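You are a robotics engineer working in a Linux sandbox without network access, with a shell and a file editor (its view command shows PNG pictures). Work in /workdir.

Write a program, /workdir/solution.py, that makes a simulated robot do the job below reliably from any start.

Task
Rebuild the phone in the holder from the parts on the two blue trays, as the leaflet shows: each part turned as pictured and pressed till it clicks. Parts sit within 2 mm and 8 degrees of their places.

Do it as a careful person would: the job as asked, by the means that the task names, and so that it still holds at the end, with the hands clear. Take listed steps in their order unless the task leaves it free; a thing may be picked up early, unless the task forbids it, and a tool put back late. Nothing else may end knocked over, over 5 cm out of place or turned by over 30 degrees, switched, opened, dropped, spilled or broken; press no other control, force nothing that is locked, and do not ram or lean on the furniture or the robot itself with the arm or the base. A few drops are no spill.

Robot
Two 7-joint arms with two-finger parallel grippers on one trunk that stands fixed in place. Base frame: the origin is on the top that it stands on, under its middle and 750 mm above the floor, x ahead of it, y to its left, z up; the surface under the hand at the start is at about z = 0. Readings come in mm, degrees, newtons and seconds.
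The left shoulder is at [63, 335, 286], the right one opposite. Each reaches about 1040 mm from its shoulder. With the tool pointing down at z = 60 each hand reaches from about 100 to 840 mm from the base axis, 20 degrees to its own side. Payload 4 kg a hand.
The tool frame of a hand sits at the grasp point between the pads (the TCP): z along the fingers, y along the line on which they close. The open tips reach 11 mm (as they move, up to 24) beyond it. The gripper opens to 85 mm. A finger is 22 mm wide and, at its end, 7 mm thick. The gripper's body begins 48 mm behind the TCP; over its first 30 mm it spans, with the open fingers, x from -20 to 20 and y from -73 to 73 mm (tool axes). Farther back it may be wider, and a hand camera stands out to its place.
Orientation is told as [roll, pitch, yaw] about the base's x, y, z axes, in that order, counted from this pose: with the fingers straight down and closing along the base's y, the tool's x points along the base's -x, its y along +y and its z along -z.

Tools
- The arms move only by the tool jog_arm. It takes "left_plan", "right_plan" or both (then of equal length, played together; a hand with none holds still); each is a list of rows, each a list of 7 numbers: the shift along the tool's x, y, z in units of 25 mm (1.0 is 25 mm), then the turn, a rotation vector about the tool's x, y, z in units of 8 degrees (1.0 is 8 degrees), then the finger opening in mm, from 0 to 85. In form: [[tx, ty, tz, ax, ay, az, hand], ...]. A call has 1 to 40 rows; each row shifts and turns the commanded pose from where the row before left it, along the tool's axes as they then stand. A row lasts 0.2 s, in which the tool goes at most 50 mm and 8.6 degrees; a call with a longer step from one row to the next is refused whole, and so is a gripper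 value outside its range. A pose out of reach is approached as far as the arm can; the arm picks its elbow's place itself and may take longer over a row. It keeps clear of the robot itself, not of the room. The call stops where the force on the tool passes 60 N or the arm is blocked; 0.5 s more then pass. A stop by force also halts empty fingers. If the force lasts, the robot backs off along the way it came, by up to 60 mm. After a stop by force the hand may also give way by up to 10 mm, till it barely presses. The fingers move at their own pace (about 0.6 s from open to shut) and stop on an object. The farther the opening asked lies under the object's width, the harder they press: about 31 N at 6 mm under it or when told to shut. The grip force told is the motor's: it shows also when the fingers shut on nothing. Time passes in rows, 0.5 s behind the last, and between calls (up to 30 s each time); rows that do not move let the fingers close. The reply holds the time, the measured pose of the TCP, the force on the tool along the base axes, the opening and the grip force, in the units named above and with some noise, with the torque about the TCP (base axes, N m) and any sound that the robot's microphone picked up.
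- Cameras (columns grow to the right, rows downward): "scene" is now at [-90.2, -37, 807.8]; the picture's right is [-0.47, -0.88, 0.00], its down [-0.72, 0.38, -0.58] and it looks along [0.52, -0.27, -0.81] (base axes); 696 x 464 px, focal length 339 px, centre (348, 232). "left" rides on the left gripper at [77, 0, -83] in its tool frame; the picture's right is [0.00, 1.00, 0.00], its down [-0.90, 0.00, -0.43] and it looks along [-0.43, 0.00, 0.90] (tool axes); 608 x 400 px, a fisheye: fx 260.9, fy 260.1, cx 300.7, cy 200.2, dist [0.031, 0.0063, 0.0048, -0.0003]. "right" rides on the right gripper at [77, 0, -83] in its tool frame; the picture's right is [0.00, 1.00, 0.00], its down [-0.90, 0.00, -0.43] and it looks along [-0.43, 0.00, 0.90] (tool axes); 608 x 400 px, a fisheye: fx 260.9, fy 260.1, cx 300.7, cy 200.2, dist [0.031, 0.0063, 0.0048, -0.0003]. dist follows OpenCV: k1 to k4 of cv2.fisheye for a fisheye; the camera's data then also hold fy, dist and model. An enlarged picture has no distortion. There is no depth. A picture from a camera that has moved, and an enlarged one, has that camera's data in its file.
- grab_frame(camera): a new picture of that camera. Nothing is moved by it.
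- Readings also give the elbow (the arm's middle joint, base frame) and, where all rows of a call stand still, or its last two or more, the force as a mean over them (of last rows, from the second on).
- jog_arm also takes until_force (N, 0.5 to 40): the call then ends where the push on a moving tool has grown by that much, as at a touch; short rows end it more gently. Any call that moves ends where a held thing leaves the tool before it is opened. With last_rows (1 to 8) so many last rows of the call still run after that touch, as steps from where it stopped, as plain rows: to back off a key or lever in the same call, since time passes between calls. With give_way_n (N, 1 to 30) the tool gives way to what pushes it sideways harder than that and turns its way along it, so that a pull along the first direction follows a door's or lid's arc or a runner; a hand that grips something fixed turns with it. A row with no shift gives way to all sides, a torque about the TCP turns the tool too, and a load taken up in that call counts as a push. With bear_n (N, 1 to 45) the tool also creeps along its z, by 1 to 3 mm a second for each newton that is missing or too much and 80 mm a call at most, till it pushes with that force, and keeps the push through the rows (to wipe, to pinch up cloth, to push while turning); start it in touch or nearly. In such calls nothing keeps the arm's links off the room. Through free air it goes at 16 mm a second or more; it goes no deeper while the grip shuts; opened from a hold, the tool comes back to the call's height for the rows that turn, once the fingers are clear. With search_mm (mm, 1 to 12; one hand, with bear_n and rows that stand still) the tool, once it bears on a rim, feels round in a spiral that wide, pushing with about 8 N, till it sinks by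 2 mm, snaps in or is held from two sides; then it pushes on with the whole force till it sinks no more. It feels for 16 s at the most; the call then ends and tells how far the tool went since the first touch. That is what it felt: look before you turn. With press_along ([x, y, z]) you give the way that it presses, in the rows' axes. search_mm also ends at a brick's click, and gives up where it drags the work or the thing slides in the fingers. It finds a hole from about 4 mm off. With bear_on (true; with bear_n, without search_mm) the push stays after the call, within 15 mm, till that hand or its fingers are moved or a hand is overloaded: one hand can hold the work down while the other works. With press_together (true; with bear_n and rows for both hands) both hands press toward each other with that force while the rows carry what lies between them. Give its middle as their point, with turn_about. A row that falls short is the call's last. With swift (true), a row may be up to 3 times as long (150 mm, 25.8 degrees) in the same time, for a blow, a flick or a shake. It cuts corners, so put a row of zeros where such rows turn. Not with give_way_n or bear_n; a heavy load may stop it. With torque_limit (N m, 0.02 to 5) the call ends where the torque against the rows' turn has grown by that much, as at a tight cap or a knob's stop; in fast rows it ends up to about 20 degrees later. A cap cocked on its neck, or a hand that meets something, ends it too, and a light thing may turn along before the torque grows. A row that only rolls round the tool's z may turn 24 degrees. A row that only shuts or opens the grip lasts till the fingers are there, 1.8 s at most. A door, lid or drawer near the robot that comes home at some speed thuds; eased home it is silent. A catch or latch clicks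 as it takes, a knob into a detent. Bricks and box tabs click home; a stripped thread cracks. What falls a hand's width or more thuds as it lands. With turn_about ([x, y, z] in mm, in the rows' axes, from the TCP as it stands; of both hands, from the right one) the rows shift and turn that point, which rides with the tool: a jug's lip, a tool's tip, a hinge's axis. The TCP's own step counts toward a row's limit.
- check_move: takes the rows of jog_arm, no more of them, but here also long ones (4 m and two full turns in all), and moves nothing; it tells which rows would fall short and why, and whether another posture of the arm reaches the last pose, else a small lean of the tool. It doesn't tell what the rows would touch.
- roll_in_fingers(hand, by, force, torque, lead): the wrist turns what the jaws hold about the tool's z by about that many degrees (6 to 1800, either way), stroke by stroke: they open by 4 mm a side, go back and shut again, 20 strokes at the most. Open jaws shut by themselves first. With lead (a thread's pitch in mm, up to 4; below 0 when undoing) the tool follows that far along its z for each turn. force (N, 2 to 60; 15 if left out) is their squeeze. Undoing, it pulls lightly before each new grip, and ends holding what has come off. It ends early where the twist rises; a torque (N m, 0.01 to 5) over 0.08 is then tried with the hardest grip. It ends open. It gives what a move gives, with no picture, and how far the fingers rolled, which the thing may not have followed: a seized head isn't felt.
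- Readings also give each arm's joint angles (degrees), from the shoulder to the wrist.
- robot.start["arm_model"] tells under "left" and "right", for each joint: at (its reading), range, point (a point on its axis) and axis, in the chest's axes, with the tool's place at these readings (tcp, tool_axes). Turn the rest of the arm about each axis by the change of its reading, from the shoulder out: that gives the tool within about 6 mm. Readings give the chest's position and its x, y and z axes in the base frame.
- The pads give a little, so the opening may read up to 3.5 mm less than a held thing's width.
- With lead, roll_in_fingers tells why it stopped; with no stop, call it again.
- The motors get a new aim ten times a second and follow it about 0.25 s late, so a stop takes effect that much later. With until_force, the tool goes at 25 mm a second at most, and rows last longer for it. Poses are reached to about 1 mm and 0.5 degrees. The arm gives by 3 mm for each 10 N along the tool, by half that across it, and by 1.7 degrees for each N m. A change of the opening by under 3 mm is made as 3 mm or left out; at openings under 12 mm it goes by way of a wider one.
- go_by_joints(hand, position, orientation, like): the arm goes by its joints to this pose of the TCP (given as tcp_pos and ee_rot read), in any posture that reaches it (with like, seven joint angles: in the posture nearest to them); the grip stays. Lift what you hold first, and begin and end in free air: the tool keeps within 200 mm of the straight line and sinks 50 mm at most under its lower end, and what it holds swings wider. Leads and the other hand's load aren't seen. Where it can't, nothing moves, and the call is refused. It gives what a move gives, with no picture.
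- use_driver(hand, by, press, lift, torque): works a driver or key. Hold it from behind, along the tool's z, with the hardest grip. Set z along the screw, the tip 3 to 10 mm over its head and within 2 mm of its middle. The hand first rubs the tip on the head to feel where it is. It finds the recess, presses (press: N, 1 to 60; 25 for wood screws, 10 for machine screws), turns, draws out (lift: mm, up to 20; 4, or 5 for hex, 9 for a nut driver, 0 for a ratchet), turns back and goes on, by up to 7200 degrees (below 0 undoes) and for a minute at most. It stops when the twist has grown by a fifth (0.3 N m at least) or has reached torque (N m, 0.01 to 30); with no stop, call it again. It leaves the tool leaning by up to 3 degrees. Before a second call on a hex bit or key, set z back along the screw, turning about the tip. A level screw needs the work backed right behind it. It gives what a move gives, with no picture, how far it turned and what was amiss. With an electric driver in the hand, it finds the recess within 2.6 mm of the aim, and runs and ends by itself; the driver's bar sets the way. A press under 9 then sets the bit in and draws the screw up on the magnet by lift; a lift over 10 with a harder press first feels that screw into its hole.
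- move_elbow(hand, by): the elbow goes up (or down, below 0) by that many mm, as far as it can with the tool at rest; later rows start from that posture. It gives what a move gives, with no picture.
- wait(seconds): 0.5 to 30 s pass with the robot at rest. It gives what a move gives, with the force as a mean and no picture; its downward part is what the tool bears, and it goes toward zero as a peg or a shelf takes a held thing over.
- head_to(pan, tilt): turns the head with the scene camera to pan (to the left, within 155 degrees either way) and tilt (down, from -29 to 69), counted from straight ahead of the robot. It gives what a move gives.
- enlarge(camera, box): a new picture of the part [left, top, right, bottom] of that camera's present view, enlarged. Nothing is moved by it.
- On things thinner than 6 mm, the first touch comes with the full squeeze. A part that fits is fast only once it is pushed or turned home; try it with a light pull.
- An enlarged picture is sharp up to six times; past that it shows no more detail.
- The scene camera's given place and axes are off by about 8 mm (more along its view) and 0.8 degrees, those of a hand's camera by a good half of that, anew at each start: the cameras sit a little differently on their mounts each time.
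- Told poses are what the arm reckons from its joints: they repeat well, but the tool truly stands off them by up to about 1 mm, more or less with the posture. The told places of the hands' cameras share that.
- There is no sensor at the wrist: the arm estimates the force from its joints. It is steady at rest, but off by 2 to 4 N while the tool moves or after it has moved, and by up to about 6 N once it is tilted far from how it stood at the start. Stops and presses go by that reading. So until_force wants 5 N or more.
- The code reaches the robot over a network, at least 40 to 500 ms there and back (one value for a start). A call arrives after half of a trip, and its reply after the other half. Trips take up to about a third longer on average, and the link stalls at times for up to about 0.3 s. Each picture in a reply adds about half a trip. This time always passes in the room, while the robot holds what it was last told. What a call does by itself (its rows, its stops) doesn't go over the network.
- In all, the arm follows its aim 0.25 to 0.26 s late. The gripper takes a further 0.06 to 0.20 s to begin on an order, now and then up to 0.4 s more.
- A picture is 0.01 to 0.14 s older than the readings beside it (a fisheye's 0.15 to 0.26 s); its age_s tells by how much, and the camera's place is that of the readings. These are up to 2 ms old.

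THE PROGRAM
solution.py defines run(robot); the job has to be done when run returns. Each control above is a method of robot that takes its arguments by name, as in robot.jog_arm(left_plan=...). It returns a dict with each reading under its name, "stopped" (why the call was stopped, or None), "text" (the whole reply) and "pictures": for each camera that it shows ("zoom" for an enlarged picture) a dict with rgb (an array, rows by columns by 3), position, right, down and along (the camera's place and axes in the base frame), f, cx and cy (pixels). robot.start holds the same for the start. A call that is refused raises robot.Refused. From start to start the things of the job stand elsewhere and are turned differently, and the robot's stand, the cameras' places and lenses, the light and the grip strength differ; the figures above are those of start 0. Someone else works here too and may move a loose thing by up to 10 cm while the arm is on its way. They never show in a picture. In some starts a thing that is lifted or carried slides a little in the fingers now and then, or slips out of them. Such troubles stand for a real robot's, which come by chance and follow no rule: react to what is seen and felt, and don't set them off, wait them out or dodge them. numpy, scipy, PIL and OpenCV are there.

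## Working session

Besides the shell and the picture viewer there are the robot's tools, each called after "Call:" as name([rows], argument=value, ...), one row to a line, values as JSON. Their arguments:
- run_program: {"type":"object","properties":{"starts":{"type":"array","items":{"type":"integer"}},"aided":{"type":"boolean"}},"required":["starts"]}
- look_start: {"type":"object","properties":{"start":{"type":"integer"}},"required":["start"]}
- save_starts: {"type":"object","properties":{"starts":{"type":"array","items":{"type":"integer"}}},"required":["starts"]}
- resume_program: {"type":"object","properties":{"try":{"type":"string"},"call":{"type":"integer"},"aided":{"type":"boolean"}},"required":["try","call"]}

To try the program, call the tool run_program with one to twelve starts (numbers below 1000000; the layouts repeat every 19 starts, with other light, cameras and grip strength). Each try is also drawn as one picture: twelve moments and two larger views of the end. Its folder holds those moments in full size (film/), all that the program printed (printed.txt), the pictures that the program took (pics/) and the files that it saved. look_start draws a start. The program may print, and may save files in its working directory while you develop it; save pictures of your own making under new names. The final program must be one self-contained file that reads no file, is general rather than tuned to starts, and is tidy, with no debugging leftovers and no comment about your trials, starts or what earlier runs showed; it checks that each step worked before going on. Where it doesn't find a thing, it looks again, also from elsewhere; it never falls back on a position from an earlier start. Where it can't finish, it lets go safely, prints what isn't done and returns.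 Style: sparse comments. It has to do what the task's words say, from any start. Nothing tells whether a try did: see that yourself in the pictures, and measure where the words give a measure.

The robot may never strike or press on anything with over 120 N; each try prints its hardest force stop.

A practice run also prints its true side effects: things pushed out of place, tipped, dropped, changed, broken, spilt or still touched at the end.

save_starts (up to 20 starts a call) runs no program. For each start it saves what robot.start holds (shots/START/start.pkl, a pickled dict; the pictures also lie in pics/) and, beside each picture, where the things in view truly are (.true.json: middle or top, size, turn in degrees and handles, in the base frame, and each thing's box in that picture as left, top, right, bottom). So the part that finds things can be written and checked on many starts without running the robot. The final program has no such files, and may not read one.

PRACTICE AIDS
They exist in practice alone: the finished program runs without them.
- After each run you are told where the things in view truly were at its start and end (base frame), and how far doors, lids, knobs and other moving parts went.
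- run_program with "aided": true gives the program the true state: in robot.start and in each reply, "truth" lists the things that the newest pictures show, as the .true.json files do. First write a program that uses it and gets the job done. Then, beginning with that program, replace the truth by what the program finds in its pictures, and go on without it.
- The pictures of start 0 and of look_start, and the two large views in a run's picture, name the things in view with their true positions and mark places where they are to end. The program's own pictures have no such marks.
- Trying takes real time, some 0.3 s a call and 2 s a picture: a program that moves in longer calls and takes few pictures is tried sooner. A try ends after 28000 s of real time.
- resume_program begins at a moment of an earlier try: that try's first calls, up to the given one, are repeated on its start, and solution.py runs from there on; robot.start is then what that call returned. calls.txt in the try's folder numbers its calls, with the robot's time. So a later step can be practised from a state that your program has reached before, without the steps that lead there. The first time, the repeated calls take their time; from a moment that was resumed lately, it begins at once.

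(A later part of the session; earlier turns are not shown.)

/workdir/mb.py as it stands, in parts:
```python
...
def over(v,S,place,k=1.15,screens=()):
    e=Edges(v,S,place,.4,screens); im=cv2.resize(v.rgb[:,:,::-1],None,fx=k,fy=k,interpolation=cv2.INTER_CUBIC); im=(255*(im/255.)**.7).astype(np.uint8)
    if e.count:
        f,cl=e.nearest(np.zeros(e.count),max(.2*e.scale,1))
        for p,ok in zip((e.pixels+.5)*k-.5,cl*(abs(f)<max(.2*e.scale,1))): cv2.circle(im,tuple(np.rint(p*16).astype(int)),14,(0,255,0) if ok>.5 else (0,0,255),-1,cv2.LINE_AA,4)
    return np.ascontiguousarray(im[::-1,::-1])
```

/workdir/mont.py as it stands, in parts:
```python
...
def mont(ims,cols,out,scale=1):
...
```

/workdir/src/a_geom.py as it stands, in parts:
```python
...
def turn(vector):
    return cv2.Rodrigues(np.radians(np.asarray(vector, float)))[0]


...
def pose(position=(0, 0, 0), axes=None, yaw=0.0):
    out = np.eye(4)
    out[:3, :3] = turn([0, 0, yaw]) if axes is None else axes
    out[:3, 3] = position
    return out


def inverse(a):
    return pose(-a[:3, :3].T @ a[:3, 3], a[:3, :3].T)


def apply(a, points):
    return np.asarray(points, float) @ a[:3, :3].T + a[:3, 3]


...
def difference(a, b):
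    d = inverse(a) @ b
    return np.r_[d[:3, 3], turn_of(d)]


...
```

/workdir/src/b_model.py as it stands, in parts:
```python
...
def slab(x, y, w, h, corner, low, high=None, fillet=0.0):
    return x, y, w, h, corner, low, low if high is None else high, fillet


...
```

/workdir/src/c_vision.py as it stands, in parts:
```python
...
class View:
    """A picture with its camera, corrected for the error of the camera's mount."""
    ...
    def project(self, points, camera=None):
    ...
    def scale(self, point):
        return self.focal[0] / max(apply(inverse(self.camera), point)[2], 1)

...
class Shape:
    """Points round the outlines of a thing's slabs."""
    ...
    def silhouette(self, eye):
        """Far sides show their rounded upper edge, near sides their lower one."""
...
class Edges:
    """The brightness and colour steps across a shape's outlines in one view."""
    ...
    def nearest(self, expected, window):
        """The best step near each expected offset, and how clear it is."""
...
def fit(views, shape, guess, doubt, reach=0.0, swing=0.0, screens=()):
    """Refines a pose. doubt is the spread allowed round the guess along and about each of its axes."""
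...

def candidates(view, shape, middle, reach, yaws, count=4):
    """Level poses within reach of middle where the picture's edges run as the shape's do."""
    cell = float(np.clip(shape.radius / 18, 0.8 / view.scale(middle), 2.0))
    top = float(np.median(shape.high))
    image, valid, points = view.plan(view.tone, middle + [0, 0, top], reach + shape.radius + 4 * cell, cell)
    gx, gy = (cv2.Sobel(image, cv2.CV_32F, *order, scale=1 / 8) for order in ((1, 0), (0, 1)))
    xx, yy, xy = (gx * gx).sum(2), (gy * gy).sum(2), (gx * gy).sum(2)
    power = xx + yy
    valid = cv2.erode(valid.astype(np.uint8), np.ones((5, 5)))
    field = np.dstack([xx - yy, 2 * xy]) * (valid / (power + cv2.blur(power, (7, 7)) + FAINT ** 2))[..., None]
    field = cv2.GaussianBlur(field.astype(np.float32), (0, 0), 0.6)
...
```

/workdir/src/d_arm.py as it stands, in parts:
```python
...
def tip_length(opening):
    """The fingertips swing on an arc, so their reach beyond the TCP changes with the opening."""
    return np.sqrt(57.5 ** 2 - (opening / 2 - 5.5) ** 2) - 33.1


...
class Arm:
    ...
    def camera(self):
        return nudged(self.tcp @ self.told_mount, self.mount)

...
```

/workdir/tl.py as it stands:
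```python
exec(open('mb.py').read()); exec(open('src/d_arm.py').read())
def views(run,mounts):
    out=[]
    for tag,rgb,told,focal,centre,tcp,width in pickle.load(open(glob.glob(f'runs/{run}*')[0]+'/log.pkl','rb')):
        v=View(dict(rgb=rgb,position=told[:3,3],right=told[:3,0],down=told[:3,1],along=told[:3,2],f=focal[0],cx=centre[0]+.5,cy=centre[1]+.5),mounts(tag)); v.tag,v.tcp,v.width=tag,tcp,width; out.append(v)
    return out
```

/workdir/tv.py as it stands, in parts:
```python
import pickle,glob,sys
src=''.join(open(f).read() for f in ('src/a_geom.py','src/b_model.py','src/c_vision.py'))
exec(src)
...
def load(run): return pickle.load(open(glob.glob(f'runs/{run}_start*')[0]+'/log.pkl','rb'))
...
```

View /workdir/tmp/a.png

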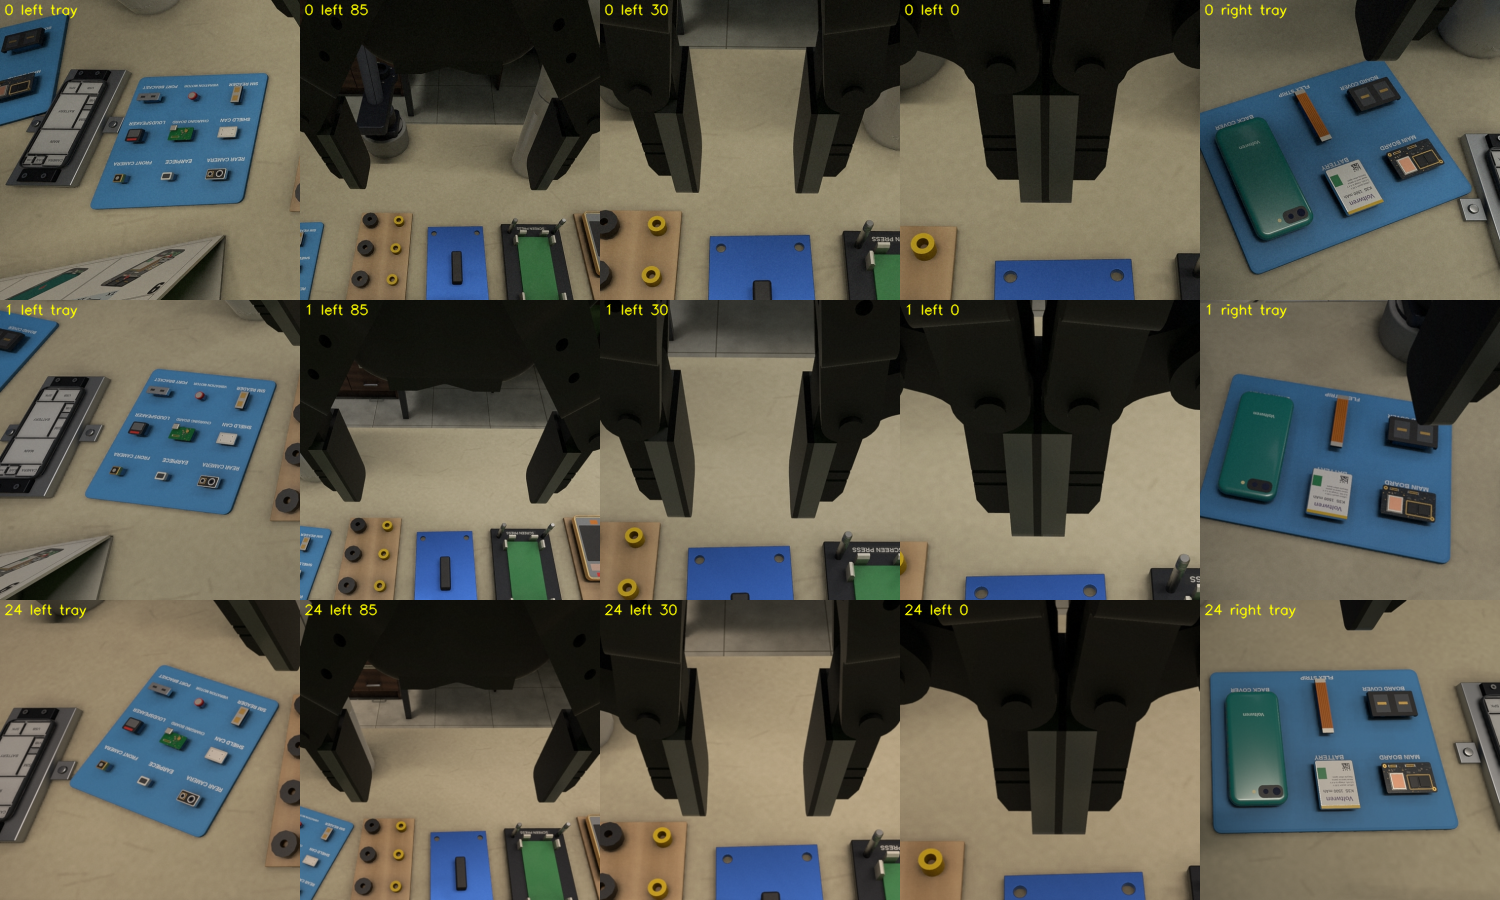

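```bash
cd /workdir; cat > tmp/fc.py <<'E'
exec(open('tl.py').read())
def load2(run,mounts=lambda t:np.zeros(6)):
    out=[]
    for tag,rgb,told,focal,centre,tcp,width in pickle.load(open(f'runs/{run}/log.pkl','rb')):
        v=View(dict(rgb=rgb,position=told[:3,3],right=told[:3,0],down=told[:3,1],along=told[:3,2],f=focal[0],cx=centre[0]+.5,cy=centre[1]+.5),mounts(tag)); v.tag,v.tcp,v.width=tag,tcp,width; out.append(v)
    return out
FACE=np.array([[0,0,1.],[1,0,0],[0,1,0]])  # shape x=tool y, y=tool z, z=tool x
def pads(w,t=7.2,L=37.5,h=11):
    return [slab(k*(w/2+t/2),-L/2,t,L,0,*zz) for k in (-1,1) for zz in ((-h,h),(h,))]
if __name__=='__main__':
    M={'right':np.array([1.92,-2.65,-4.65,.12,-.12,.29]),'left':np.array([-2.82,-5.22,.01,-.09,.28,-.04])}
    ims=[]
    for v in load2('017_start11',lambda t:M[t.split()[0]]):
        if 'tray' in v.tag: continue
        S=Shape(pads(v.width),.5); P=v.tcp@pose((0,0,tip_length(v.width)),FACE)
        s=fit([v],S,P,[2,2,2,.01,.01,.01],1,0); print(v.tag,v.width,difference(P,s.place),s.share)
        ims.append(over(v,S,s.place,.8))
    mont(ims,3,'tmp/a.png')
E
python tmp/fc.py
```

```text
left 85 85.0 [-0.55  0.69  0.07 -0.    0.   -0.  ] 0.41582419692905087
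left 30 30.0 [-0.6   1.63 -0.89 -0.   -0.   -0.  ] 0.4514493298839093
left 0 0.0 [ 0.58  6.27 -5.91 -0.    0.   -0.  ] 0.7647311287714396
right 85 85.0 [-1.22  0.71 -0.03 -0.   -0.    0.  ] 0.40898982400463024
right 30 30.0 [-1.08  1.59 -0.72 -0.    0.   -0.  ] 0.48026827268588246
right 0 0.0 [-0.33  6.21 -5.3   0.   -0.    0.  ] 0.718421523506579
```

View /workdir/tmp/a.png

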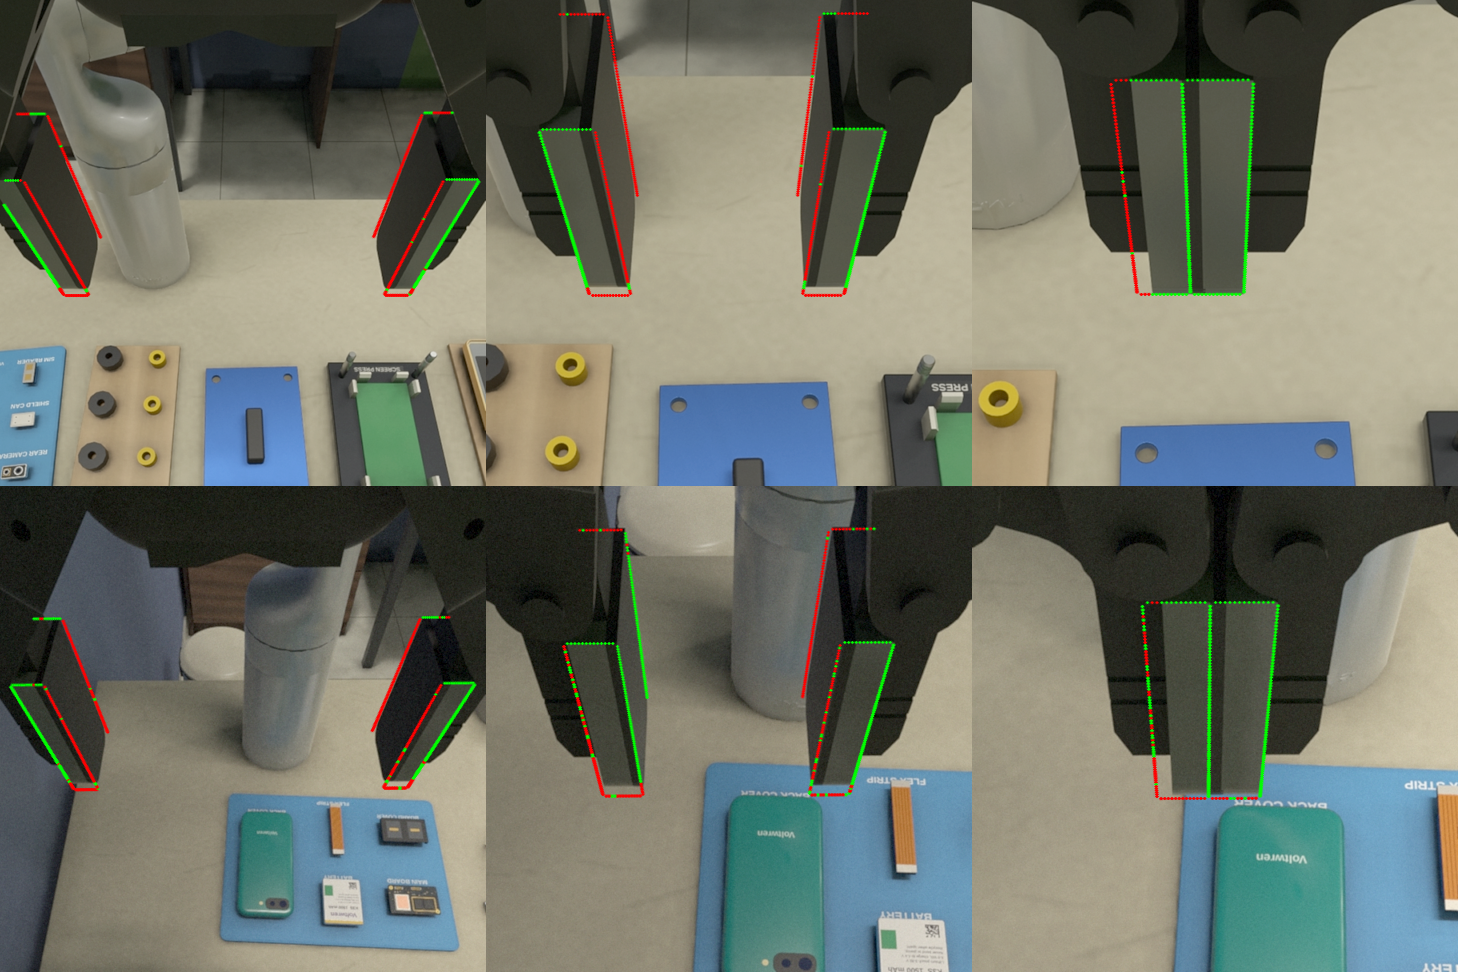

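```bash
cd /workdir; cat > tmp/fc2.py <<'E'
__name__='x'
exec(open('tmp/fc.py').read())
M={'right':np.array([1.92,-2.65,-4.65,.12,-.12,.29]),'left':np.array([-2.82,-5.22,.01,-.09,.28,-.04])}
def pads2(w,p):
    a,b,c,tip,root,h,g=p[:7]
    return [s for k in (-1,1) for s in (slab(k*(w/2+(a+c)/2),(tip+root)/2,c-a,tip-root,0,g,h),slab(k*(w/2+(b+c)/2),(tip+root)/2,c-b,tip-root,0,h+.01))]
V=[v for v in load2('017_start11',lambda t:M[t.split()[0]]) if 'tray' not in v.tag]
p=np.r_[0,1.1,6.7,-1.5,-36.5,11,-11,np.zeros(6),np.zeros(6)]
def place(v,p,i):
    k=7+3*(i//3); return v.tcp@pose((0,0,tip_length(v.width)),FACE)@pose(p[k:k+3])
p[7:13]=[-.6,0,0,-1.1,0,0]
for win in (1.5,1,.6,.4,.3,.2,.2):
    H=np.zeros((len(p),)*2); b=np.zeros(len(p))
    for i,v in enumerate(V):
        S=Shape(pads2(v.width+p[13+i],p),.5); P=place(v,p,i); e=Edges(v,S,P,2*win)
        f,cl=e.nearest(np.zeros(e.count),win*e.scale); ag=cl*np.clip(1-(f/(1.5*win*e.scale))**2,0,1)**2
        eye=apply(inverse(P),v.camera[:3,3]); X=S.silhouette(eye); idx=np.array([np.argmin(np.abs(X-q).sum(1)+100*(S.slab!=k)) for q,k in zip(e.points,e.slab)])
        J=np.zeros((e.count,len(p)))
        for k in range(len(p)):
            q=p.copy(); q[k]+=1e-4; T=Shape(pads2(v.width+q[13+i],q),.5)
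            J[:,k]=((v.project(apply(place(v,q,i),T.silhouette(eye)[idx]))-e.pixels)*e.across).sum(1)/1e-4
        wt=ag/(.25*e.scale)**2; H+=J.T*wt@J; b+=J.T@(wt*f)
        if win==.2: print(v.tag,round(ag.mean(),2),np.sqrt((ag*(f/e.scale)**2).sum()/ag.sum()).round(3))
    sd=np.r_[np.full(7,5),[1,.3,.3]*2,np.full(6,.3)]; H+=np.diag(1/sd**2); b[7:]-=p[7:]/sd[7:]**2
    p+=np.linalg.solve(H,b); print(p)
mont([over(v,Shape(pads2(v.width+p[13+i],p),.5),place(v,p,i),.8) for i,v in enumerate(V)],3,'tmp/a.png')
E
python tmp/fc2.py
```

```text
[  0.12   1.34   6.4   -3.16 -37.08  11.54 -10.76  -0.66   0.05  -0.    -1.21  -0.06   0.01   0.8    0.56  -0.93   0.57   0.23  -1.23]
[ -0.15   1.34   6.33  -3.46 -37.34  11.66 -10.31  -0.61  -0.12   0.22  -1.21   0.12  -0.22   0.53   0.61  -1.31   0.91   0.47  -1.21]
[ -0.18   1.33   6.33  -3.49 -37.35  11.66 -10.26  -0.62  -0.15   0.26  -1.22   0.15  -0.26   0.48   0.58  -1.32   0.97   0.49  -1.2 ]
[ -0.21   1.3    6.3   -3.61 -37.42  11.74 -10.16  -0.62  -0.15   0.26  -1.22   0.14  -0.26   0.43   0.59  -1.29   0.93   0.51  -1.17]
[ -0.25   1.25   6.26  -3.78 -37.52  11.86 -10.    -0.63  -0.14   0.26  -1.22   0.14  -0.26   0.37   0.62  -1.24   0.86   0.54  -1.14]
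left 85 0.84 0.066
left 30 0.9 0.054
left 0 0.81 0.039
right 85 0.79 0.078
right 30 0.77 0.088
right 0 0.64 0.085
[ -0.34   1.16   6.18  -4.1  -37.72  12.08  -9.68  -0.65  -0.09   0.23  -1.23   0.08  -0.22   0.28   0.68  -1.13   0.69   0.57  -1.09]
left 85 0.82 0.07
left 30 0.91 0.049
left 0 0.82 0.032
right 85 0.79 0.073
right 30 0.82 0.078
right 0 0.7 0.071
[ -0.38   1.13   6.15  -4.22 -37.8   12.16  -9.55  -0.65  -0.05   0.2   -1.23   0.05  -0.2    0.26   0.71  -1.08   0.6    0.57  -1.07]
```

View /workdir/tmp/a.png

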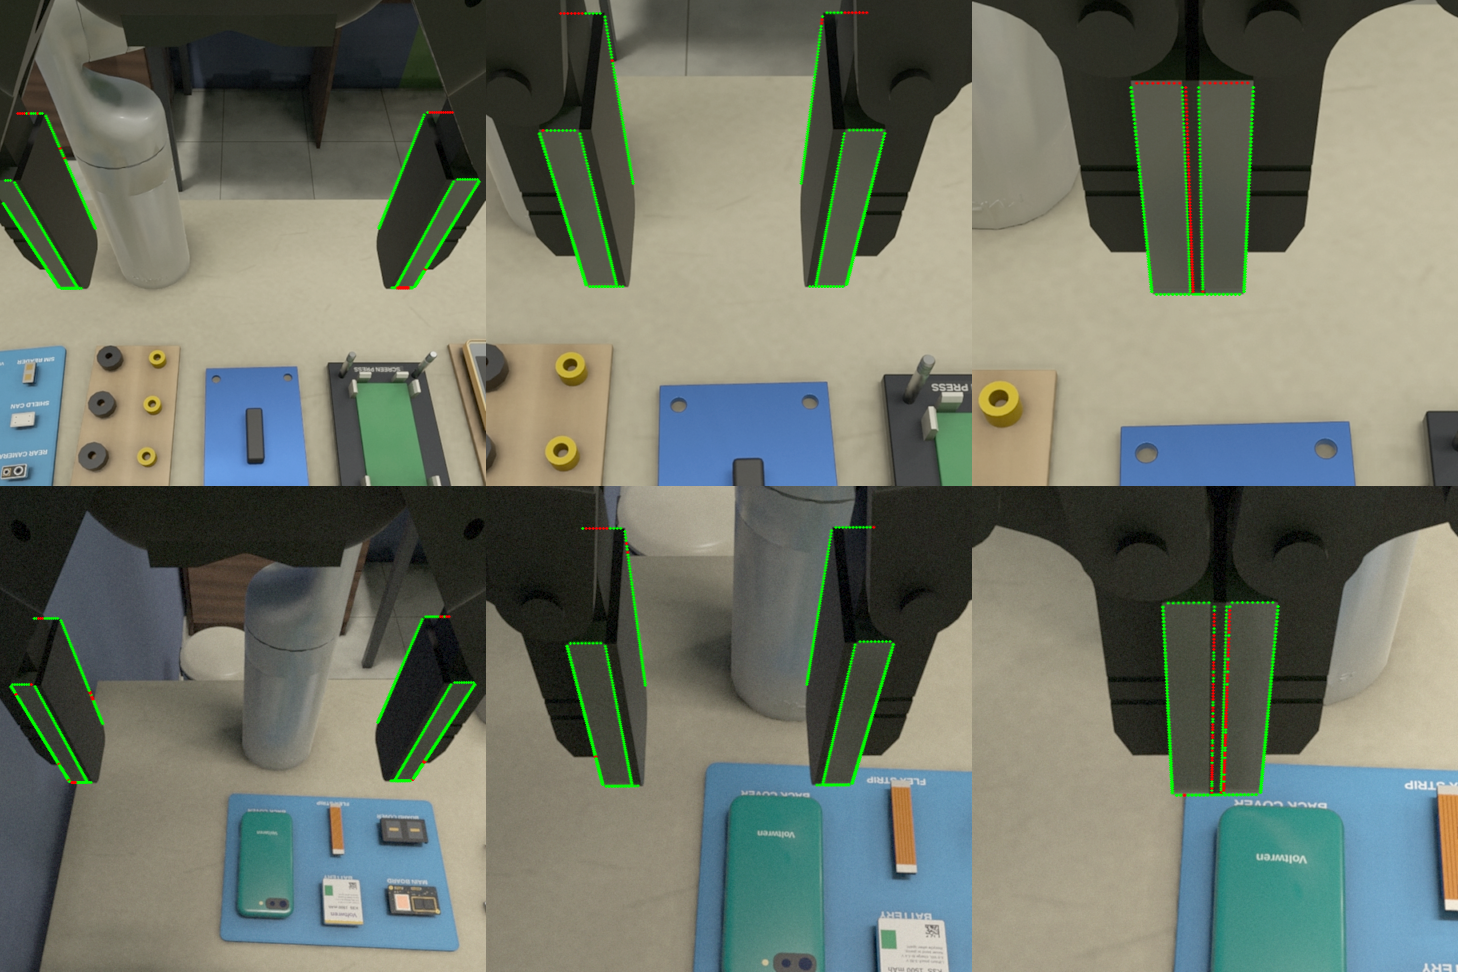

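```bash
cd /workdir; cat > tmp/fc3.py <<'E'
__name__='x'
exec(open('tmp/fc.py').read())
M={'right':np.array([1.92,-2.65,-4.65,.12,-.12,.29]),'left':np.array([-2.82,-5.22,.01,-.09,.28,-.04])}
def pads2(w,p):
    a,b,c,tip,root=p[:5]
    return [s for k in (-1,1) for s in (slab(k*(w/2+(a+c)/2),(tip+root)/2,c-a,tip-root,0,-11,11),slab(k*(w/2+(b+c)/2),(tip+root)/2,c-b,tip-root,0,11.01))]
def base(v): return v.tcp@pose((0,0,tip_length(v.width)),FACE)
def first(v,p):
    S=Shape(pads2(v.width,p),.5); P=base(v); ray=apply(inverse(P),v.camera[:3,3]); ray/=np.linalg.norm(ray)
    return max((fit([v],S,P@pose(d*ray),[5,5,5,.01,.01,.01],10,0) for d in np.arange(-12,13,3)),key=lambda s:s.share)
p0=np.array([-.1,1.35,6.4,-2.5,-37.])
V=[];off=[]
for k in (11,0,1,18,24,29):
    for v in load2(f'017_start{k}',lambda t:M[t.split()[0]] if k==11 else np.zeros(6)):
        if 'tray' in v.tag or v.width<10: continue
        s=first(v,p0); V.append(v); off.append(difference(base(v),s.place)[:3]); print(k,v.tag,v.width,off[-1],round(s.share,2))
n=len(V); p=np.r_[p0,0,0,0,np.array(off[::2]).ravel(),np.zeros(3*n//2)]
def place(v,p,i):
    k=8+3*(i//2); r=8+3*n//2+3*(i//2); return base(v)@pose(p[k:k+3]+[0,p[6]*(i%2),0],turn(p[r:r+3]))
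def shape(v,p,i): return Shape(pads2(round(v.width/5)*5+p[5]*(i%2),p),.5)
for win in (.8,.5,.3,.2,.2,.2):
    H=np.zeros((len(p),)*2); b=np.zeros(len(p))
    for i,v in enumerate(V):
        S=shape(v,p,i); P=place(v,p,i); e=Edges(v,S,P,2*win)
        f,cl=e.nearest(np.zeros(e.count),win*e.scale); ag=cl*np.clip(1-(f/(1.5*win*e.scale))**2,0,1)**2
        eye=apply(inverse(P),v.camera[:3,3]); X=S.silhouette(eye); idx=np.array([np.argmin(np.abs(X-q).sum(1)+100*(S.slab!=k)) for q,k in zip(e.points,e.slab)])
        J=np.zeros((e.count,len(p)))
        for k in [*range(7),*(8+3*(i//2)+np.arange(3)),*(8+3*n//2+3*(i//2)+np.arange(3))]:
            q=p.copy(); q[k]+=1e-5; T=shape(v,q,i)
            J[:,k]=((v.project(apply(place(v,q,i),T.silhouette(eye)[idx]))-e.pixels)*e.across).sum(1)/1e-5
        wt=ag/(.25*e.scale)**2; H+=J.T*wt@J; b+=J.T@(wt*f)
    sd=np.r_[np.full(8,5),[1,.3,.3]*2,np.full(3*n//2-6,10),np.full(3*n//2,.4)]; H+=np.diag(1/sd**2); b[8:]-=p[8:]/sd[8:]**2
    p+=np.linalg.solve(H,b); print(p[:14])
print(p[8+3*n//2:].reshape(-1,3))
for i,v in enumerate(V):
    s=fit([v],shape(v,p,i),place(v,p,i),[5,5,5,.01,.01,.01]); print(v.tag,difference(place(v,p,i),s.place)[:3],round(s.share,2))
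E
python tmp/fc3.py
```

```text
11 left 85 85.0 [-0.59 -1.39  1.23] 0.87
11 left 30 30.0 [-0.69 -2.33  1.79] 0.87
11 right 85 85.0 [-1.98  0.14 -0.13] 0.6
11 right 30 30.0 [-1.28 -2.    1.15] 0.88
0 left 85 85.1 [ 1.27  9.6  -5.8 ] 0.84
0 left 30 29.7 [ 1.37  8.61 -5.62] 0.84
0 right 85 85.1 [-2.79 -6.51 -0.08] 0.87
0 right 30 29.7 [-2.76 -7.46  0.43] 0.85
1 left 85 85.3 [1.37 9.01 2.12] 0.69
1 left 30 29.6 [1.62 7.52 2.81] 0.59
1 right 85 85.3 [-0.17  1.24 -2.21] 0.55
1 right 30 30.4 [-0.14 -9.16  4.97] 0.89
18 left 85 85.1 [-1.54  7.24 -4.35] 0.87
18 left 30 30.1 [-1.53  6.45 -4.22] 0.84
18 right 85 85.1 [-0.51 -2.31 -4.86] 0.67
18 right 30 30.4 [-0.15 -3.83 -4.26] 0.62
24 left 85 85.1 [-2.65  7.62  1.79] 0.83
24 left 30 29.6 [-2.72  6.74  2.19] 0.86
24 right 85 85.1 [ 1.53  2.61 -2.4 ] 0.87
24 right 30 30.4 [ 1.48  0.59 -1.82] 0.86
29 left 85 85.1 [-1.11  6.53 -3.56] 0.86
29 left 30 30.8 [-1.28  5.85 -3.47] 0.83
29 right 85 85.1 [5.35 7.77 0.28] 0.58
29 right 30 30.4 [5.12 1.17 0.58] 0.63
[  0.1    1.55   6.61  -2.82 -37.18  -0.12   0.02   0.    -0.62  -0.79   0.88  -1.89   0.75  -0.65]
[  0.17   1.66   6.7   -2.61 -36.94  -0.21   0.01   0.    -0.61  -0.72   0.73  -1.89   0.68  -0.79]
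[  0.17   1.65   6.7   -2.64 -36.89  -0.26  -0.03   0.    -0.6   -0.69   0.77  -1.89   0.65  -0.75]
[  0.17   1.65   6.7   -2.65 -36.85  -0.32  -0.04   0.    -0.59  -0.69   0.78  -1.87   0.65  -0.75]
[  0.2    1.69   6.74  -2.59 -36.78  -0.4   -0.04   0.    -0.58  -0.69   0.74  -1.85   0.64  -0.82]
[  0.22   1.72   6.78  -2.53 -36.73  -0.47  -0.03   0.    -0.57  -0.67   0.68  -1.84   0.62  -0.89]
[[-0.1  -0.07 -0.13]
 [-0.41  0.42  0.16]
 [-0.45  0.19 -0.25]
 [ 0.06 -0.03 -0.3 ]
 [-0.3   0.43 -0.64]
 [-0.21  0.02  0.1 ]
 [ 0.09  0.15 -0.13]
 [-0.57  0.04 -0.76]
 [-0.34 -0.11 -0.08]
 [-0.27 -0.2  -0.02]
 [-0.1   0.29  0.44]
 [-0.42 -0.    0.36]]
left 85 [ 0.01  0.08 -0.07] 0.91
left 30 [-0.05 -0.68  0.54] 0.87
right 85 [-0.09 -0.07  0.  ] 0.56
right 30 [ 0.1  -0.17  0.24] 0.48
left 85 [-0.   -0.05  0.06] 0.95
left 30 [ 0.02  0.47 -0.34] 0.94
right 85 [-0.01 -0.11  0.01] 0.93
right 30 [ 0.    0.18 -0.05] 0.96
left 85 [-0.03 -0.05  0.03] 0.92
left 30 [ 0.04  0.31 -0.18] 0.91
right 85 [-0.    0.3  -0.01] 0.56
right 30 [ 0.04 -1.22  1.67] 0.46
left 85 [ 0.03  0.11 -0.06] 0.95
left 30 [-0.02 -0.33  0.23] 0.9
right 85 [ 0.02  0.34 -0.02] 0.87
right 30 [-0.08  0.23 -0.21] 0.66
left 85 [0.01 0.29 0.04] 0.88
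left 30 [-0.03  0.69 -0.27] 0.91
right 85 [0.   0.08 0.  ] 0.93
right 30 [ 0.03 -1.42  1.26] 0.75
left 85 [-0.04  0.46 -0.04] 0.85
left 30 [ 0.18  0.64 -0.41] 0.52
right 85 [-0.01  0.75 -0.01] 0.6
right 30 [-0.35 -1.09  0.85] 0.49
```

```bash
cd /workdir; python - <<'E'
s=open('src/c_vision.py').read()
s=s.replace("def candidates(view, shape, middle, reach, yaws, count=4):","def candidates(view, shape, middle, reach, yaws, count=4, coarsest=2.0):").replace("cell = float(np.clip(shape.radius / 18, 0.8 / view.scale(middle), 2.0))","cell = float(np.clip(shape.radius / 18, 0.8 / view.scale(middle), coarsest))")
open('src/c_vision.py','w').write(s)
s=open('tmp/fc3.py').read()
a=s.index('def first'); b=s.index('p0=np.array')
s=s[:a]+'''def first(v,p):
    S=Shape(pads2(round(v.width/5)*5,p),.5); P=base(v); c=v.camera; v.camera=inverse(P)@c
    g=sorted((candidates(v,S,np.array([0,0,z]),22,[0],1,.5)[0] for z in np.arange(-12,12.1,.75)),key=lambda t:-t[0])[:4]
    s=max((fit([v],S,t[1],[5,5,5,.01,.01,.01],1,0) for t in g),key=lambda s:s.share); v.camera=c; s.place=P@s.place
    return s
'''+s[b:]
s=s.replace("p0=np.array([-.1,1.35,6.4,-2.5,-37.])","p0=np.array([0,1.5,6.55,-2.6,-36.9])")
open('tmp/fc3.py','w').write(s)
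E
time python tmp/fc3.py
```

```text
11 left 85 85.0 [-0.58 -0.98  1.01] 0.87
11 left 30 30.0 [-0.67 -1.5   1.27] 0.89
11 right 85 85.0 [-1.2  -0.61  0.88] 0.78
11 right 30 30.0 [-1.3  -1.12  0.62] 0.89
0 left 85 85.1 [ 1.27  9.7  -5.95] 0.85
0 left 30 29.7 [ 1.39 10.62 -6.74] 0.84
0 right 85 85.1 [-2.79 -6.43 -0.21] 0.89
0 right 30 29.7 [-2.81 -5.74 -0.63] 0.88
1 left 85 85.3 [1.37 8.55 2.13] 0.68
1 left 30 29.6 [1.67 9.54 1.67] 0.6
1 right 85 85.3 [-0.19 -7.47  4.69] 0.82
1 right 30 30.4 [-0.14 -9.39  5.16] 0.85
18 left 85 85.1 [-1.55  7.62 -4.5 ] 0.87
18 left 30 30.1 [-1.53  7.29 -4.57] 0.85
18 right 85 85.1 [-0.51 -2.44 -5.01] 0.67
18 right 30 30.4 [-0.16 -3.86 -4.1 ] 0.59
24 left 85 85.1 [-2.65  8.89  1.66] 0.78
24 left 30 29.6 [-2.76  9.49  1.01] 0.86
24 right 85 85.1 [ 1.53  2.66 -2.53] 0.88
24 right 30 30.4 [ 1.47  0.38 -1.63] 0.8
29 left 85 85.1 [-1.11  6.58 -3.7 ] 0.84
29 left 30 30.8 [-1.29  4.44 -2.58] 0.72
29 right 85 85.1 [ 5.38 -3.57  0.14] 0.81
29 right 30 30.4 [ 5.11 -5.62  0.76] 0.71
[  0.38   1.93   7.02  -2.69 -37.08  -0.47   0.04   0.    -0.61  -0.08   0.3   -1.28   0.05  -0.08]
[  0.45   2.02   7.12  -2.52 -36.9   -0.57   0.     0.    -0.59  -0.02   0.19  -1.28  -0.    -0.22]
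[  0.48   2.05   7.15  -2.49 -36.84  -0.63   0.01   0.    -0.59  -0.01   0.16  -1.28  -0.02  -0.26]
[  0.5    2.08   7.19  -2.46 -36.81  -0.69   0.02   0.    -0.59  -0.02   0.13  -1.28  -0.02  -0.29]
[  0.52   2.12   7.23  -2.41 -36.77  -0.73   0.04   0.    -0.58  -0.02   0.08  -1.28  -0.01  -0.35]
[  0.53   2.13   7.24  -2.39 -36.76  -0.74   0.05   0.    -0.58  -0.02   0.06  -1.28  -0.01  -0.36]
[[ 0.05 -0.08 -0.09]
 [-0.46 -0.11 -0.05]
 [-0.38 -0.09 -0.44]
 [ 0.32 -0.07 -0.25]
 [-0.23  0.2  -0.74]
 [-0.66  0.06 -0.01]
 [ 0.21  0.15 -0.14]
 [-0.47  0.2  -0.75]
 [-0.54  0.16  0.06]
 [-0.26 -0.14 -0.04]
 [-0.05  0.07  0.45]
 [-0.39 -0.27  0.41]]
left 85 [ 0.02  0.03 -0.04] 0.92
left 30 [-0.03 -0.18  0.17] 0.91
right 85 [ 0.03 -0.06  0.05] 0.9
right 30 [-0.03  0.28 -0.23] 0.93
left 85 [ 0.03 -0.04  0.01] 0.94
left 30 [ 0.17  1.15 -0.79] 0.85
right 85 [-0.01 -0.23  0.08] 0.92
right 30 [-0.    0.65 -0.37] 0.95
left 85 [ 0.   -0.01  0.  ] 0.96
left 30 [ 0.17  0.88 -0.56] 0.92
right 85 [-0.    0.25 -0.09] 0.87
right 30 [ 0.01 -0.39  0.29] 0.89
left 85 [ 0.03 -0.01  0.02] 0.95
left 30 [-0.02  0.1  -0.09] 0.94
right 85 [0.   0.13 0.  ] 0.88
right 30 [ 0.25 -1.3   0.88] 0.79
left 85 [-0.01  0.    0.01] 0.92
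left 30 [-0.19  0.86 -0.63] 0.91
right 85 [ 0.    0.05 -0.01] 0.92
right 30 [ 0.01 -1.37  0.86] 0.8
left 85 [-0.04  0.02 -0.02] 0.91
left 30 [-0.27 -1.67  1.05] 0.73
right 85 [-0.01  0.31 -0.04] 0.92
right 30 [-0.17 -0.74  0.51] 0.81
real	0m45.971s
user	0m59.071s
sys	0m0.731s
```

```bash
cd /workdir; cat runs/016_start11/printed.txt | cut -c1-220; grep -i -E "touch|top" runs/01[0-3]_start11/printed.txt runs/00[6-9]_start11/printed.txt | cut -c1-200 | head -30
```

```text
21.4 shut [351.9 158.5  38.9] aim-tcp [-0.22  0.37 -0.12] F [-1.5 -0.1  0.5] w 9.4 25.2 []
seen [ 0.69  0.21 -0.   -0.    0.    1.38] 0.5651315585938138
24.0 over [351.2 -55.6  49.6] aim-tcp [ 0.01  0.33 -0.3 ] F [-0.3  0.4 -0.7] w 9.4 25.7 []
in hand [-0.29  0.15 -0.   -0.    0.    0.08] 0.6894422576589918
phone [-0.51 -0.36 -0.   -0.   -0.   -0.12] 0.5273695316682491 736
25.5 near [350.9 -55.2  46.6] aim-tcp [-0.19  0.08 -0.34] F [0.4 0.6 0.3] w 9.4 25.1 []
27.5 touch [350.6 -55.8  43.2] aim-tcp [ 0.11  0.68 -0.09] F [-0.9  0.2  1.7] w 9.4 25.2 ["stopped in row 7 (right hand): the force on the tool changed by as much as was asked; the commanded pose now lies on the row's li
part at [ 0.64 -0.14 -0.1   0.2  -0.1   0.07]
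29.1 open [350.3 -55.8  43.1] aim-tcp [0.41 0.68 0.01] F [-2.4 -1.   0.6] w 13.3 0.1 []
35.1 on top [350.8 -55.   46.7] aim-tcp [ 0.16 -0.11 -0.09] F [-1.   0.9  1.3] w 0.0 24.0 ["stopped in row 8 (right hand): the force on the tool changed by as much as was asked; the commanded pose now lies on the row's l
top 22.563647914983264
36.4 push [351.  -54.9  46.7] aim-tcp [-0.04 -0.21 -1.19] F [-1.7  0.4  2.9] w 0.0 24.4 []
37.6 push [351.1 -55.   46.6] aim-tcp [-0.14 -0.11 -2.19] F [-1.8  1.1  4.7] w 0.0 23.6 []
38.9 push [351.3 -54.9  46.5] aim-tcp [-0.34 -0.21 -3.19] F [-2.5 -0.5  7.3] w 0.0 23.7 []
40.2 push [351.2 -54.9  46.4] aim-tcp [-0.24 -0.21 -4.19] F [-2.7  0.5  9.2] w 0.0 24.4 []
41.5 push [351.2 -54.9  45.5] aim-tcp [-0.24 -0.21 -4.39] F [-2.5  1.4  8.7] w 0.0 24.2 ['heard: snap']
42.7 push [351.4 -54.6  45.5] aim-tcp [-0.44 -0.51 -5.49] F [-2.2  0.  11.3] w 0.0 23.5 []
44.0 push [351.5 -54.5  45.5] aim-tcp [-0.54 -0.61 -6.59] F [-2.3  0.2 14.3] w 0.0 23.2 []
45.3 push [351.7 -54.3  45.5] aim-tcp [-0.74 -0.81 -7.69] F [-3.2  0.3 16.9] w 0.0 24.3 []
46.5 push [352.3 -53.7  45.5] aim-tcp [-1.34 -1.41 -8.79] F [-2.9 -0.6 19.5] w 0.0 24.7 []
47.8 push [352.5 -53.5  45.4] aim-tcp [-1.54 -1.61 -9.79] F [-2.7 -0.4 25.7] w 0.0 23.9 []
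49.1 push [352.7 -53.4  45.4] aim-tcp [ -1.74  -1.71 -10.89] F [-2.6 -0.5 22.8] w 0.0 24.0 []
50.2 up [350.2 -55.4  59.2] aim-tcp [0.65 0.37 0.21] F [-1.6  0.4 -0.7] w 30.0 0.1 []
lies [-0.04  0.07  0.    0.   -0.   -1.17] 0.844231771323383
runs/010_start11/printed.txt:    raise Trouble(f"the {self.side} arm was stopped: {stopped}")
runs/010_start11/printed.txt:<run_path>.Trouble: the right arm was stopped: stopped in row 2 (right hand): the held thing left the tool; the commanded pose is now the measured one
runs/011_start11/printed.txt:dict_keys(['stopped', 'text', 'time', 'left_tcp_pos', 'left_ee_rot', 'left_wrist_force', 'left_ft_torque', 'left_gripper_width', 'left_gripper_force', 'left_joint angles',
runs/013_start11/printed.txt:21.4 top [352.4 159.1  41. ] aim-tcp [-0.6 -0.2  0. ] F [-2.8 -0.4  0.7] w 0.0 24.0 ["stopped in row 11 (right hand): the force on the tool changed by as much as was asked
runs/006_start11/printed.txt:46.9 right [245.2, -351.2, 76.9] [-0.6, 5.1, 0.1] F [-1.2, 0.0, 0.3] w 85.0 0.0 stopped in row 1 (right hand): the arm was blocked (upper arm on something outside); the co
runs/006_start11/printed.txt:48.9 right [246.5, -354.3, 80.5] [-1.9, 4.5, 0.2] F [-0.4, 1.0, 0.4] w 85.0 0.0 stopped in row 1 (right hand): the arm was blocked (upper arm on something outside); the co
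runs/006_start11/printed.txt:50.1 right [245.2, -353.9, 81.0] [-2.2, 4.8, 0.4] F [-1.1, 1.9, -0.6] w 85.0 0.1 stopped in row 1 (right hand): the arm was blocked (upper arm on something outside); the c
runs/006_start11/printed.txt:52.2 right [246.7, -356.9, 85.7] [-3.7, 4.2, 0.6] F [-1.2, 0.2, 0.7] w 85.0 0.1 stopped in row 1 (right hand): the arm was blocked (upper arm on something outside); the co
runs/006_start11/printed.txt:53.5 right [246.3, -358.1, 87.5] [-5.1, 4.1, 1.1] F [-0.3, 1.2, 1.4] w 85.0 0.0 stopped in row 1 (right hand): the arm was blocked (upper arm on something outside); the co
runs/006_start11/printed.txt:55.5 right [249.1, -350.5, 92.8] [-6.8, 2.9, 1.2] F [-0.4, 1.0, -0.6] w 85.0 0.0 stopped in row 1 (right hand): the arm was blocked (upper arm on something outside); the c
runs/006_start11/printed.txt:59.2 right [323.3, 98.1, 96.8] [0.1, -20.1, -0.1] F [-1.0, -1.0, -0.6] w 85.0 0.1 None ['hardest press of base, trunk or arm so far: 141 N', 'stops so far: 6']
runs/006_start11/printed.txt:60.7 right [317.4, 157.8, 95.6] [-0.3, -19.8, 0.0] F [-1.9, -0.3, -0.4] w 85.0 0.1 None ['hardest press of base, trunk or arm so far: 141 N', 'stops so far: 6']
runs/006_start11/printed.txt:62.4 right [309.7, 220.3, 97.5] [0.2, -20.3, 0.0] F [-0.8, -0.2, -0.2] w 85.0 0.1 None ['hardest press of base, trunk or arm so far: 141 N', 'stops so far: 6']
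runs/006_start11/printed.txt:64.9 right [289.7, -37.7, 108.7] [0.1, -19.9, 0.0] F [-1.9, 0.0, 0.4] w 85.0 0.2 None ['hardest press of base, trunk or arm so far: 141 N', 'stops so far: 6']
runs/006_start11/printed.txt:66.5 right [248.5, -36.6, 108.1] [0.0, -19.9, 0.1] F [-0.4, -0.3, -1.3] w 85.0 0.0 None ['hardest press of base, trunk or arm so far: 141 N', 'stops so far: 6']
runs/006_start11/printed.txt:68.0 right [208.5, -37.5, 108.0] [0.1, -19.9, 0.1] F [-0.4, 0.1, -0.3] w 85.0 0.1 None ['hardest press of base, trunk or arm so far: 141 N', 'stops so far: 6']
runs/007_start11/printed.txt:[0, 0, -25] 49.4 right [149.7, -30.2, 24.0] [0.2, 0.1, -0.1] F [0.3, 1.8, 1.8] w 0.0 26.3 stopped in row 9 (right hand): the force on the tool changed by as much as was as
runs/007_start11/printed.txt:[0, 0, -25] 59.4 right [150.4, -30.8, 24.3] [-0.2, 0.2, -0.1] F [0.5, 1.6, -0.4] w 14.8 0.0 stopped in row 8 (right hand): the force on the tool changed by as much as was 
runs/007_start11/printed.txt:[0, 0, -25] 69.4 right [149.8, -30.3, 23.8] [-0.2, 0.2, -0.1] F [-0.2, -1.0, 1.5] w 30.0 0.0 stopped in row 8 (right hand): the force on the tool changed by as much as was
runs/007_start11/printed.txt:[0, 0, -25] 79.9 right [150.0, -30.4, 22.0] [-0.1, 0.2, -0.1] F [-1.6, -0.4, 2.4] w 44.9 0.0 stopped in row 10 (right hand): the force on the tool changed by as much as wa
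runs/007_start11/printed.txt:[0, 0, -25] 91.0 right [150.3, -30.6, 19.2] [-0.1, 0.1, -0.2] F [-1.4, -0.1, 0.4] w 60.1 0.0 stopped in row 14 (right hand): the force on the tool changed by as much as wa
runs/007_start11/printed.txt:[0, 0, -25] 104.1 right [150.2, -30.4, 10.8] [0.0, 0.1, -0.2] F [-2.5, 1.5, 0.8] w 85.0 0.9 stopped in row 23 (right hand): the force on the tool changed by as much as was
runs/009_start11/printed.txt:71.0 right [356.4, -240.3, 256.6] [-0.2, -0.5, 0.7] F [0.1, 0.9, -0.2] w 85.0 0.0 stopped in row 8 (right hand): the arm was blocked (upper arm on something outside); the 
runs/009_start11/printed.txt:73.8 left [329.6, 99.6, 252.0] [0.1, -0.1, 0.1] F [-0.8, 0.3, -0.5] w 85.0 0.0 None ['hardest press of base, trunk or arm so far: 39 N', 'stops so far: 1']
runs/009_start11/printed.txt:76.9 left [330.2, -37.5, 153.4] [-0.2, 0.1, -90.3] F [1.7, 1.1, -1.5] w 85.0 0.0 None ['hardest press of base, trunk or arm so far: 39 N', 'stops so far: 1']
runs/009_start11/printed.txt:78.6 left [240.4, -60.7, 66.8] [0.2, -0.4, -90.1] F [0.5, 1.4, 1.9] w 85.0 0.0 None ['hardest press of base, trunk or arm so far: 39 N', 'stops so far: 1']
runs/009_start11/printed.txt:80.1 left [286.7, -60.3, 67.2] [-0.1, 0.2, -89.6] F [-2.3, -0.1, -0.4] w 85.0 0.1 None ['hardest press of base, trunk or arm so far: 39 N', 'stops so far: 1']
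runs/009_start11/printed.txt:81.7 left [330.7, -60.7, 66.9] [-0.1, 0.1, -90.2] F [-1.0, -0.9, 0.7] w 85.0 0.1 None ['hardest press of base, trunk or arm so far: 39 N', 'stops so far: 1']
runs/009_start11/printed.txt:83.2 left [285.9, -51.9, 84.8] [0.1, 0.1, -90.2] F [1.9, 0.8, -1.9] w 85.0 0.1 None ['hardest press of base, trunk or arm so far: 39 N', 'stops so far: 1']
runs/009_start11/printed.txt:85.3 left [329.6, -36.3, 151.9] [-0.3, -42.2, -89.7] F [-1.2, 1.9, -0.3] w 85.0 0.0 None ['hardest press of base, trunk or arm so far: 39 N', 'stops so far: 1']
```

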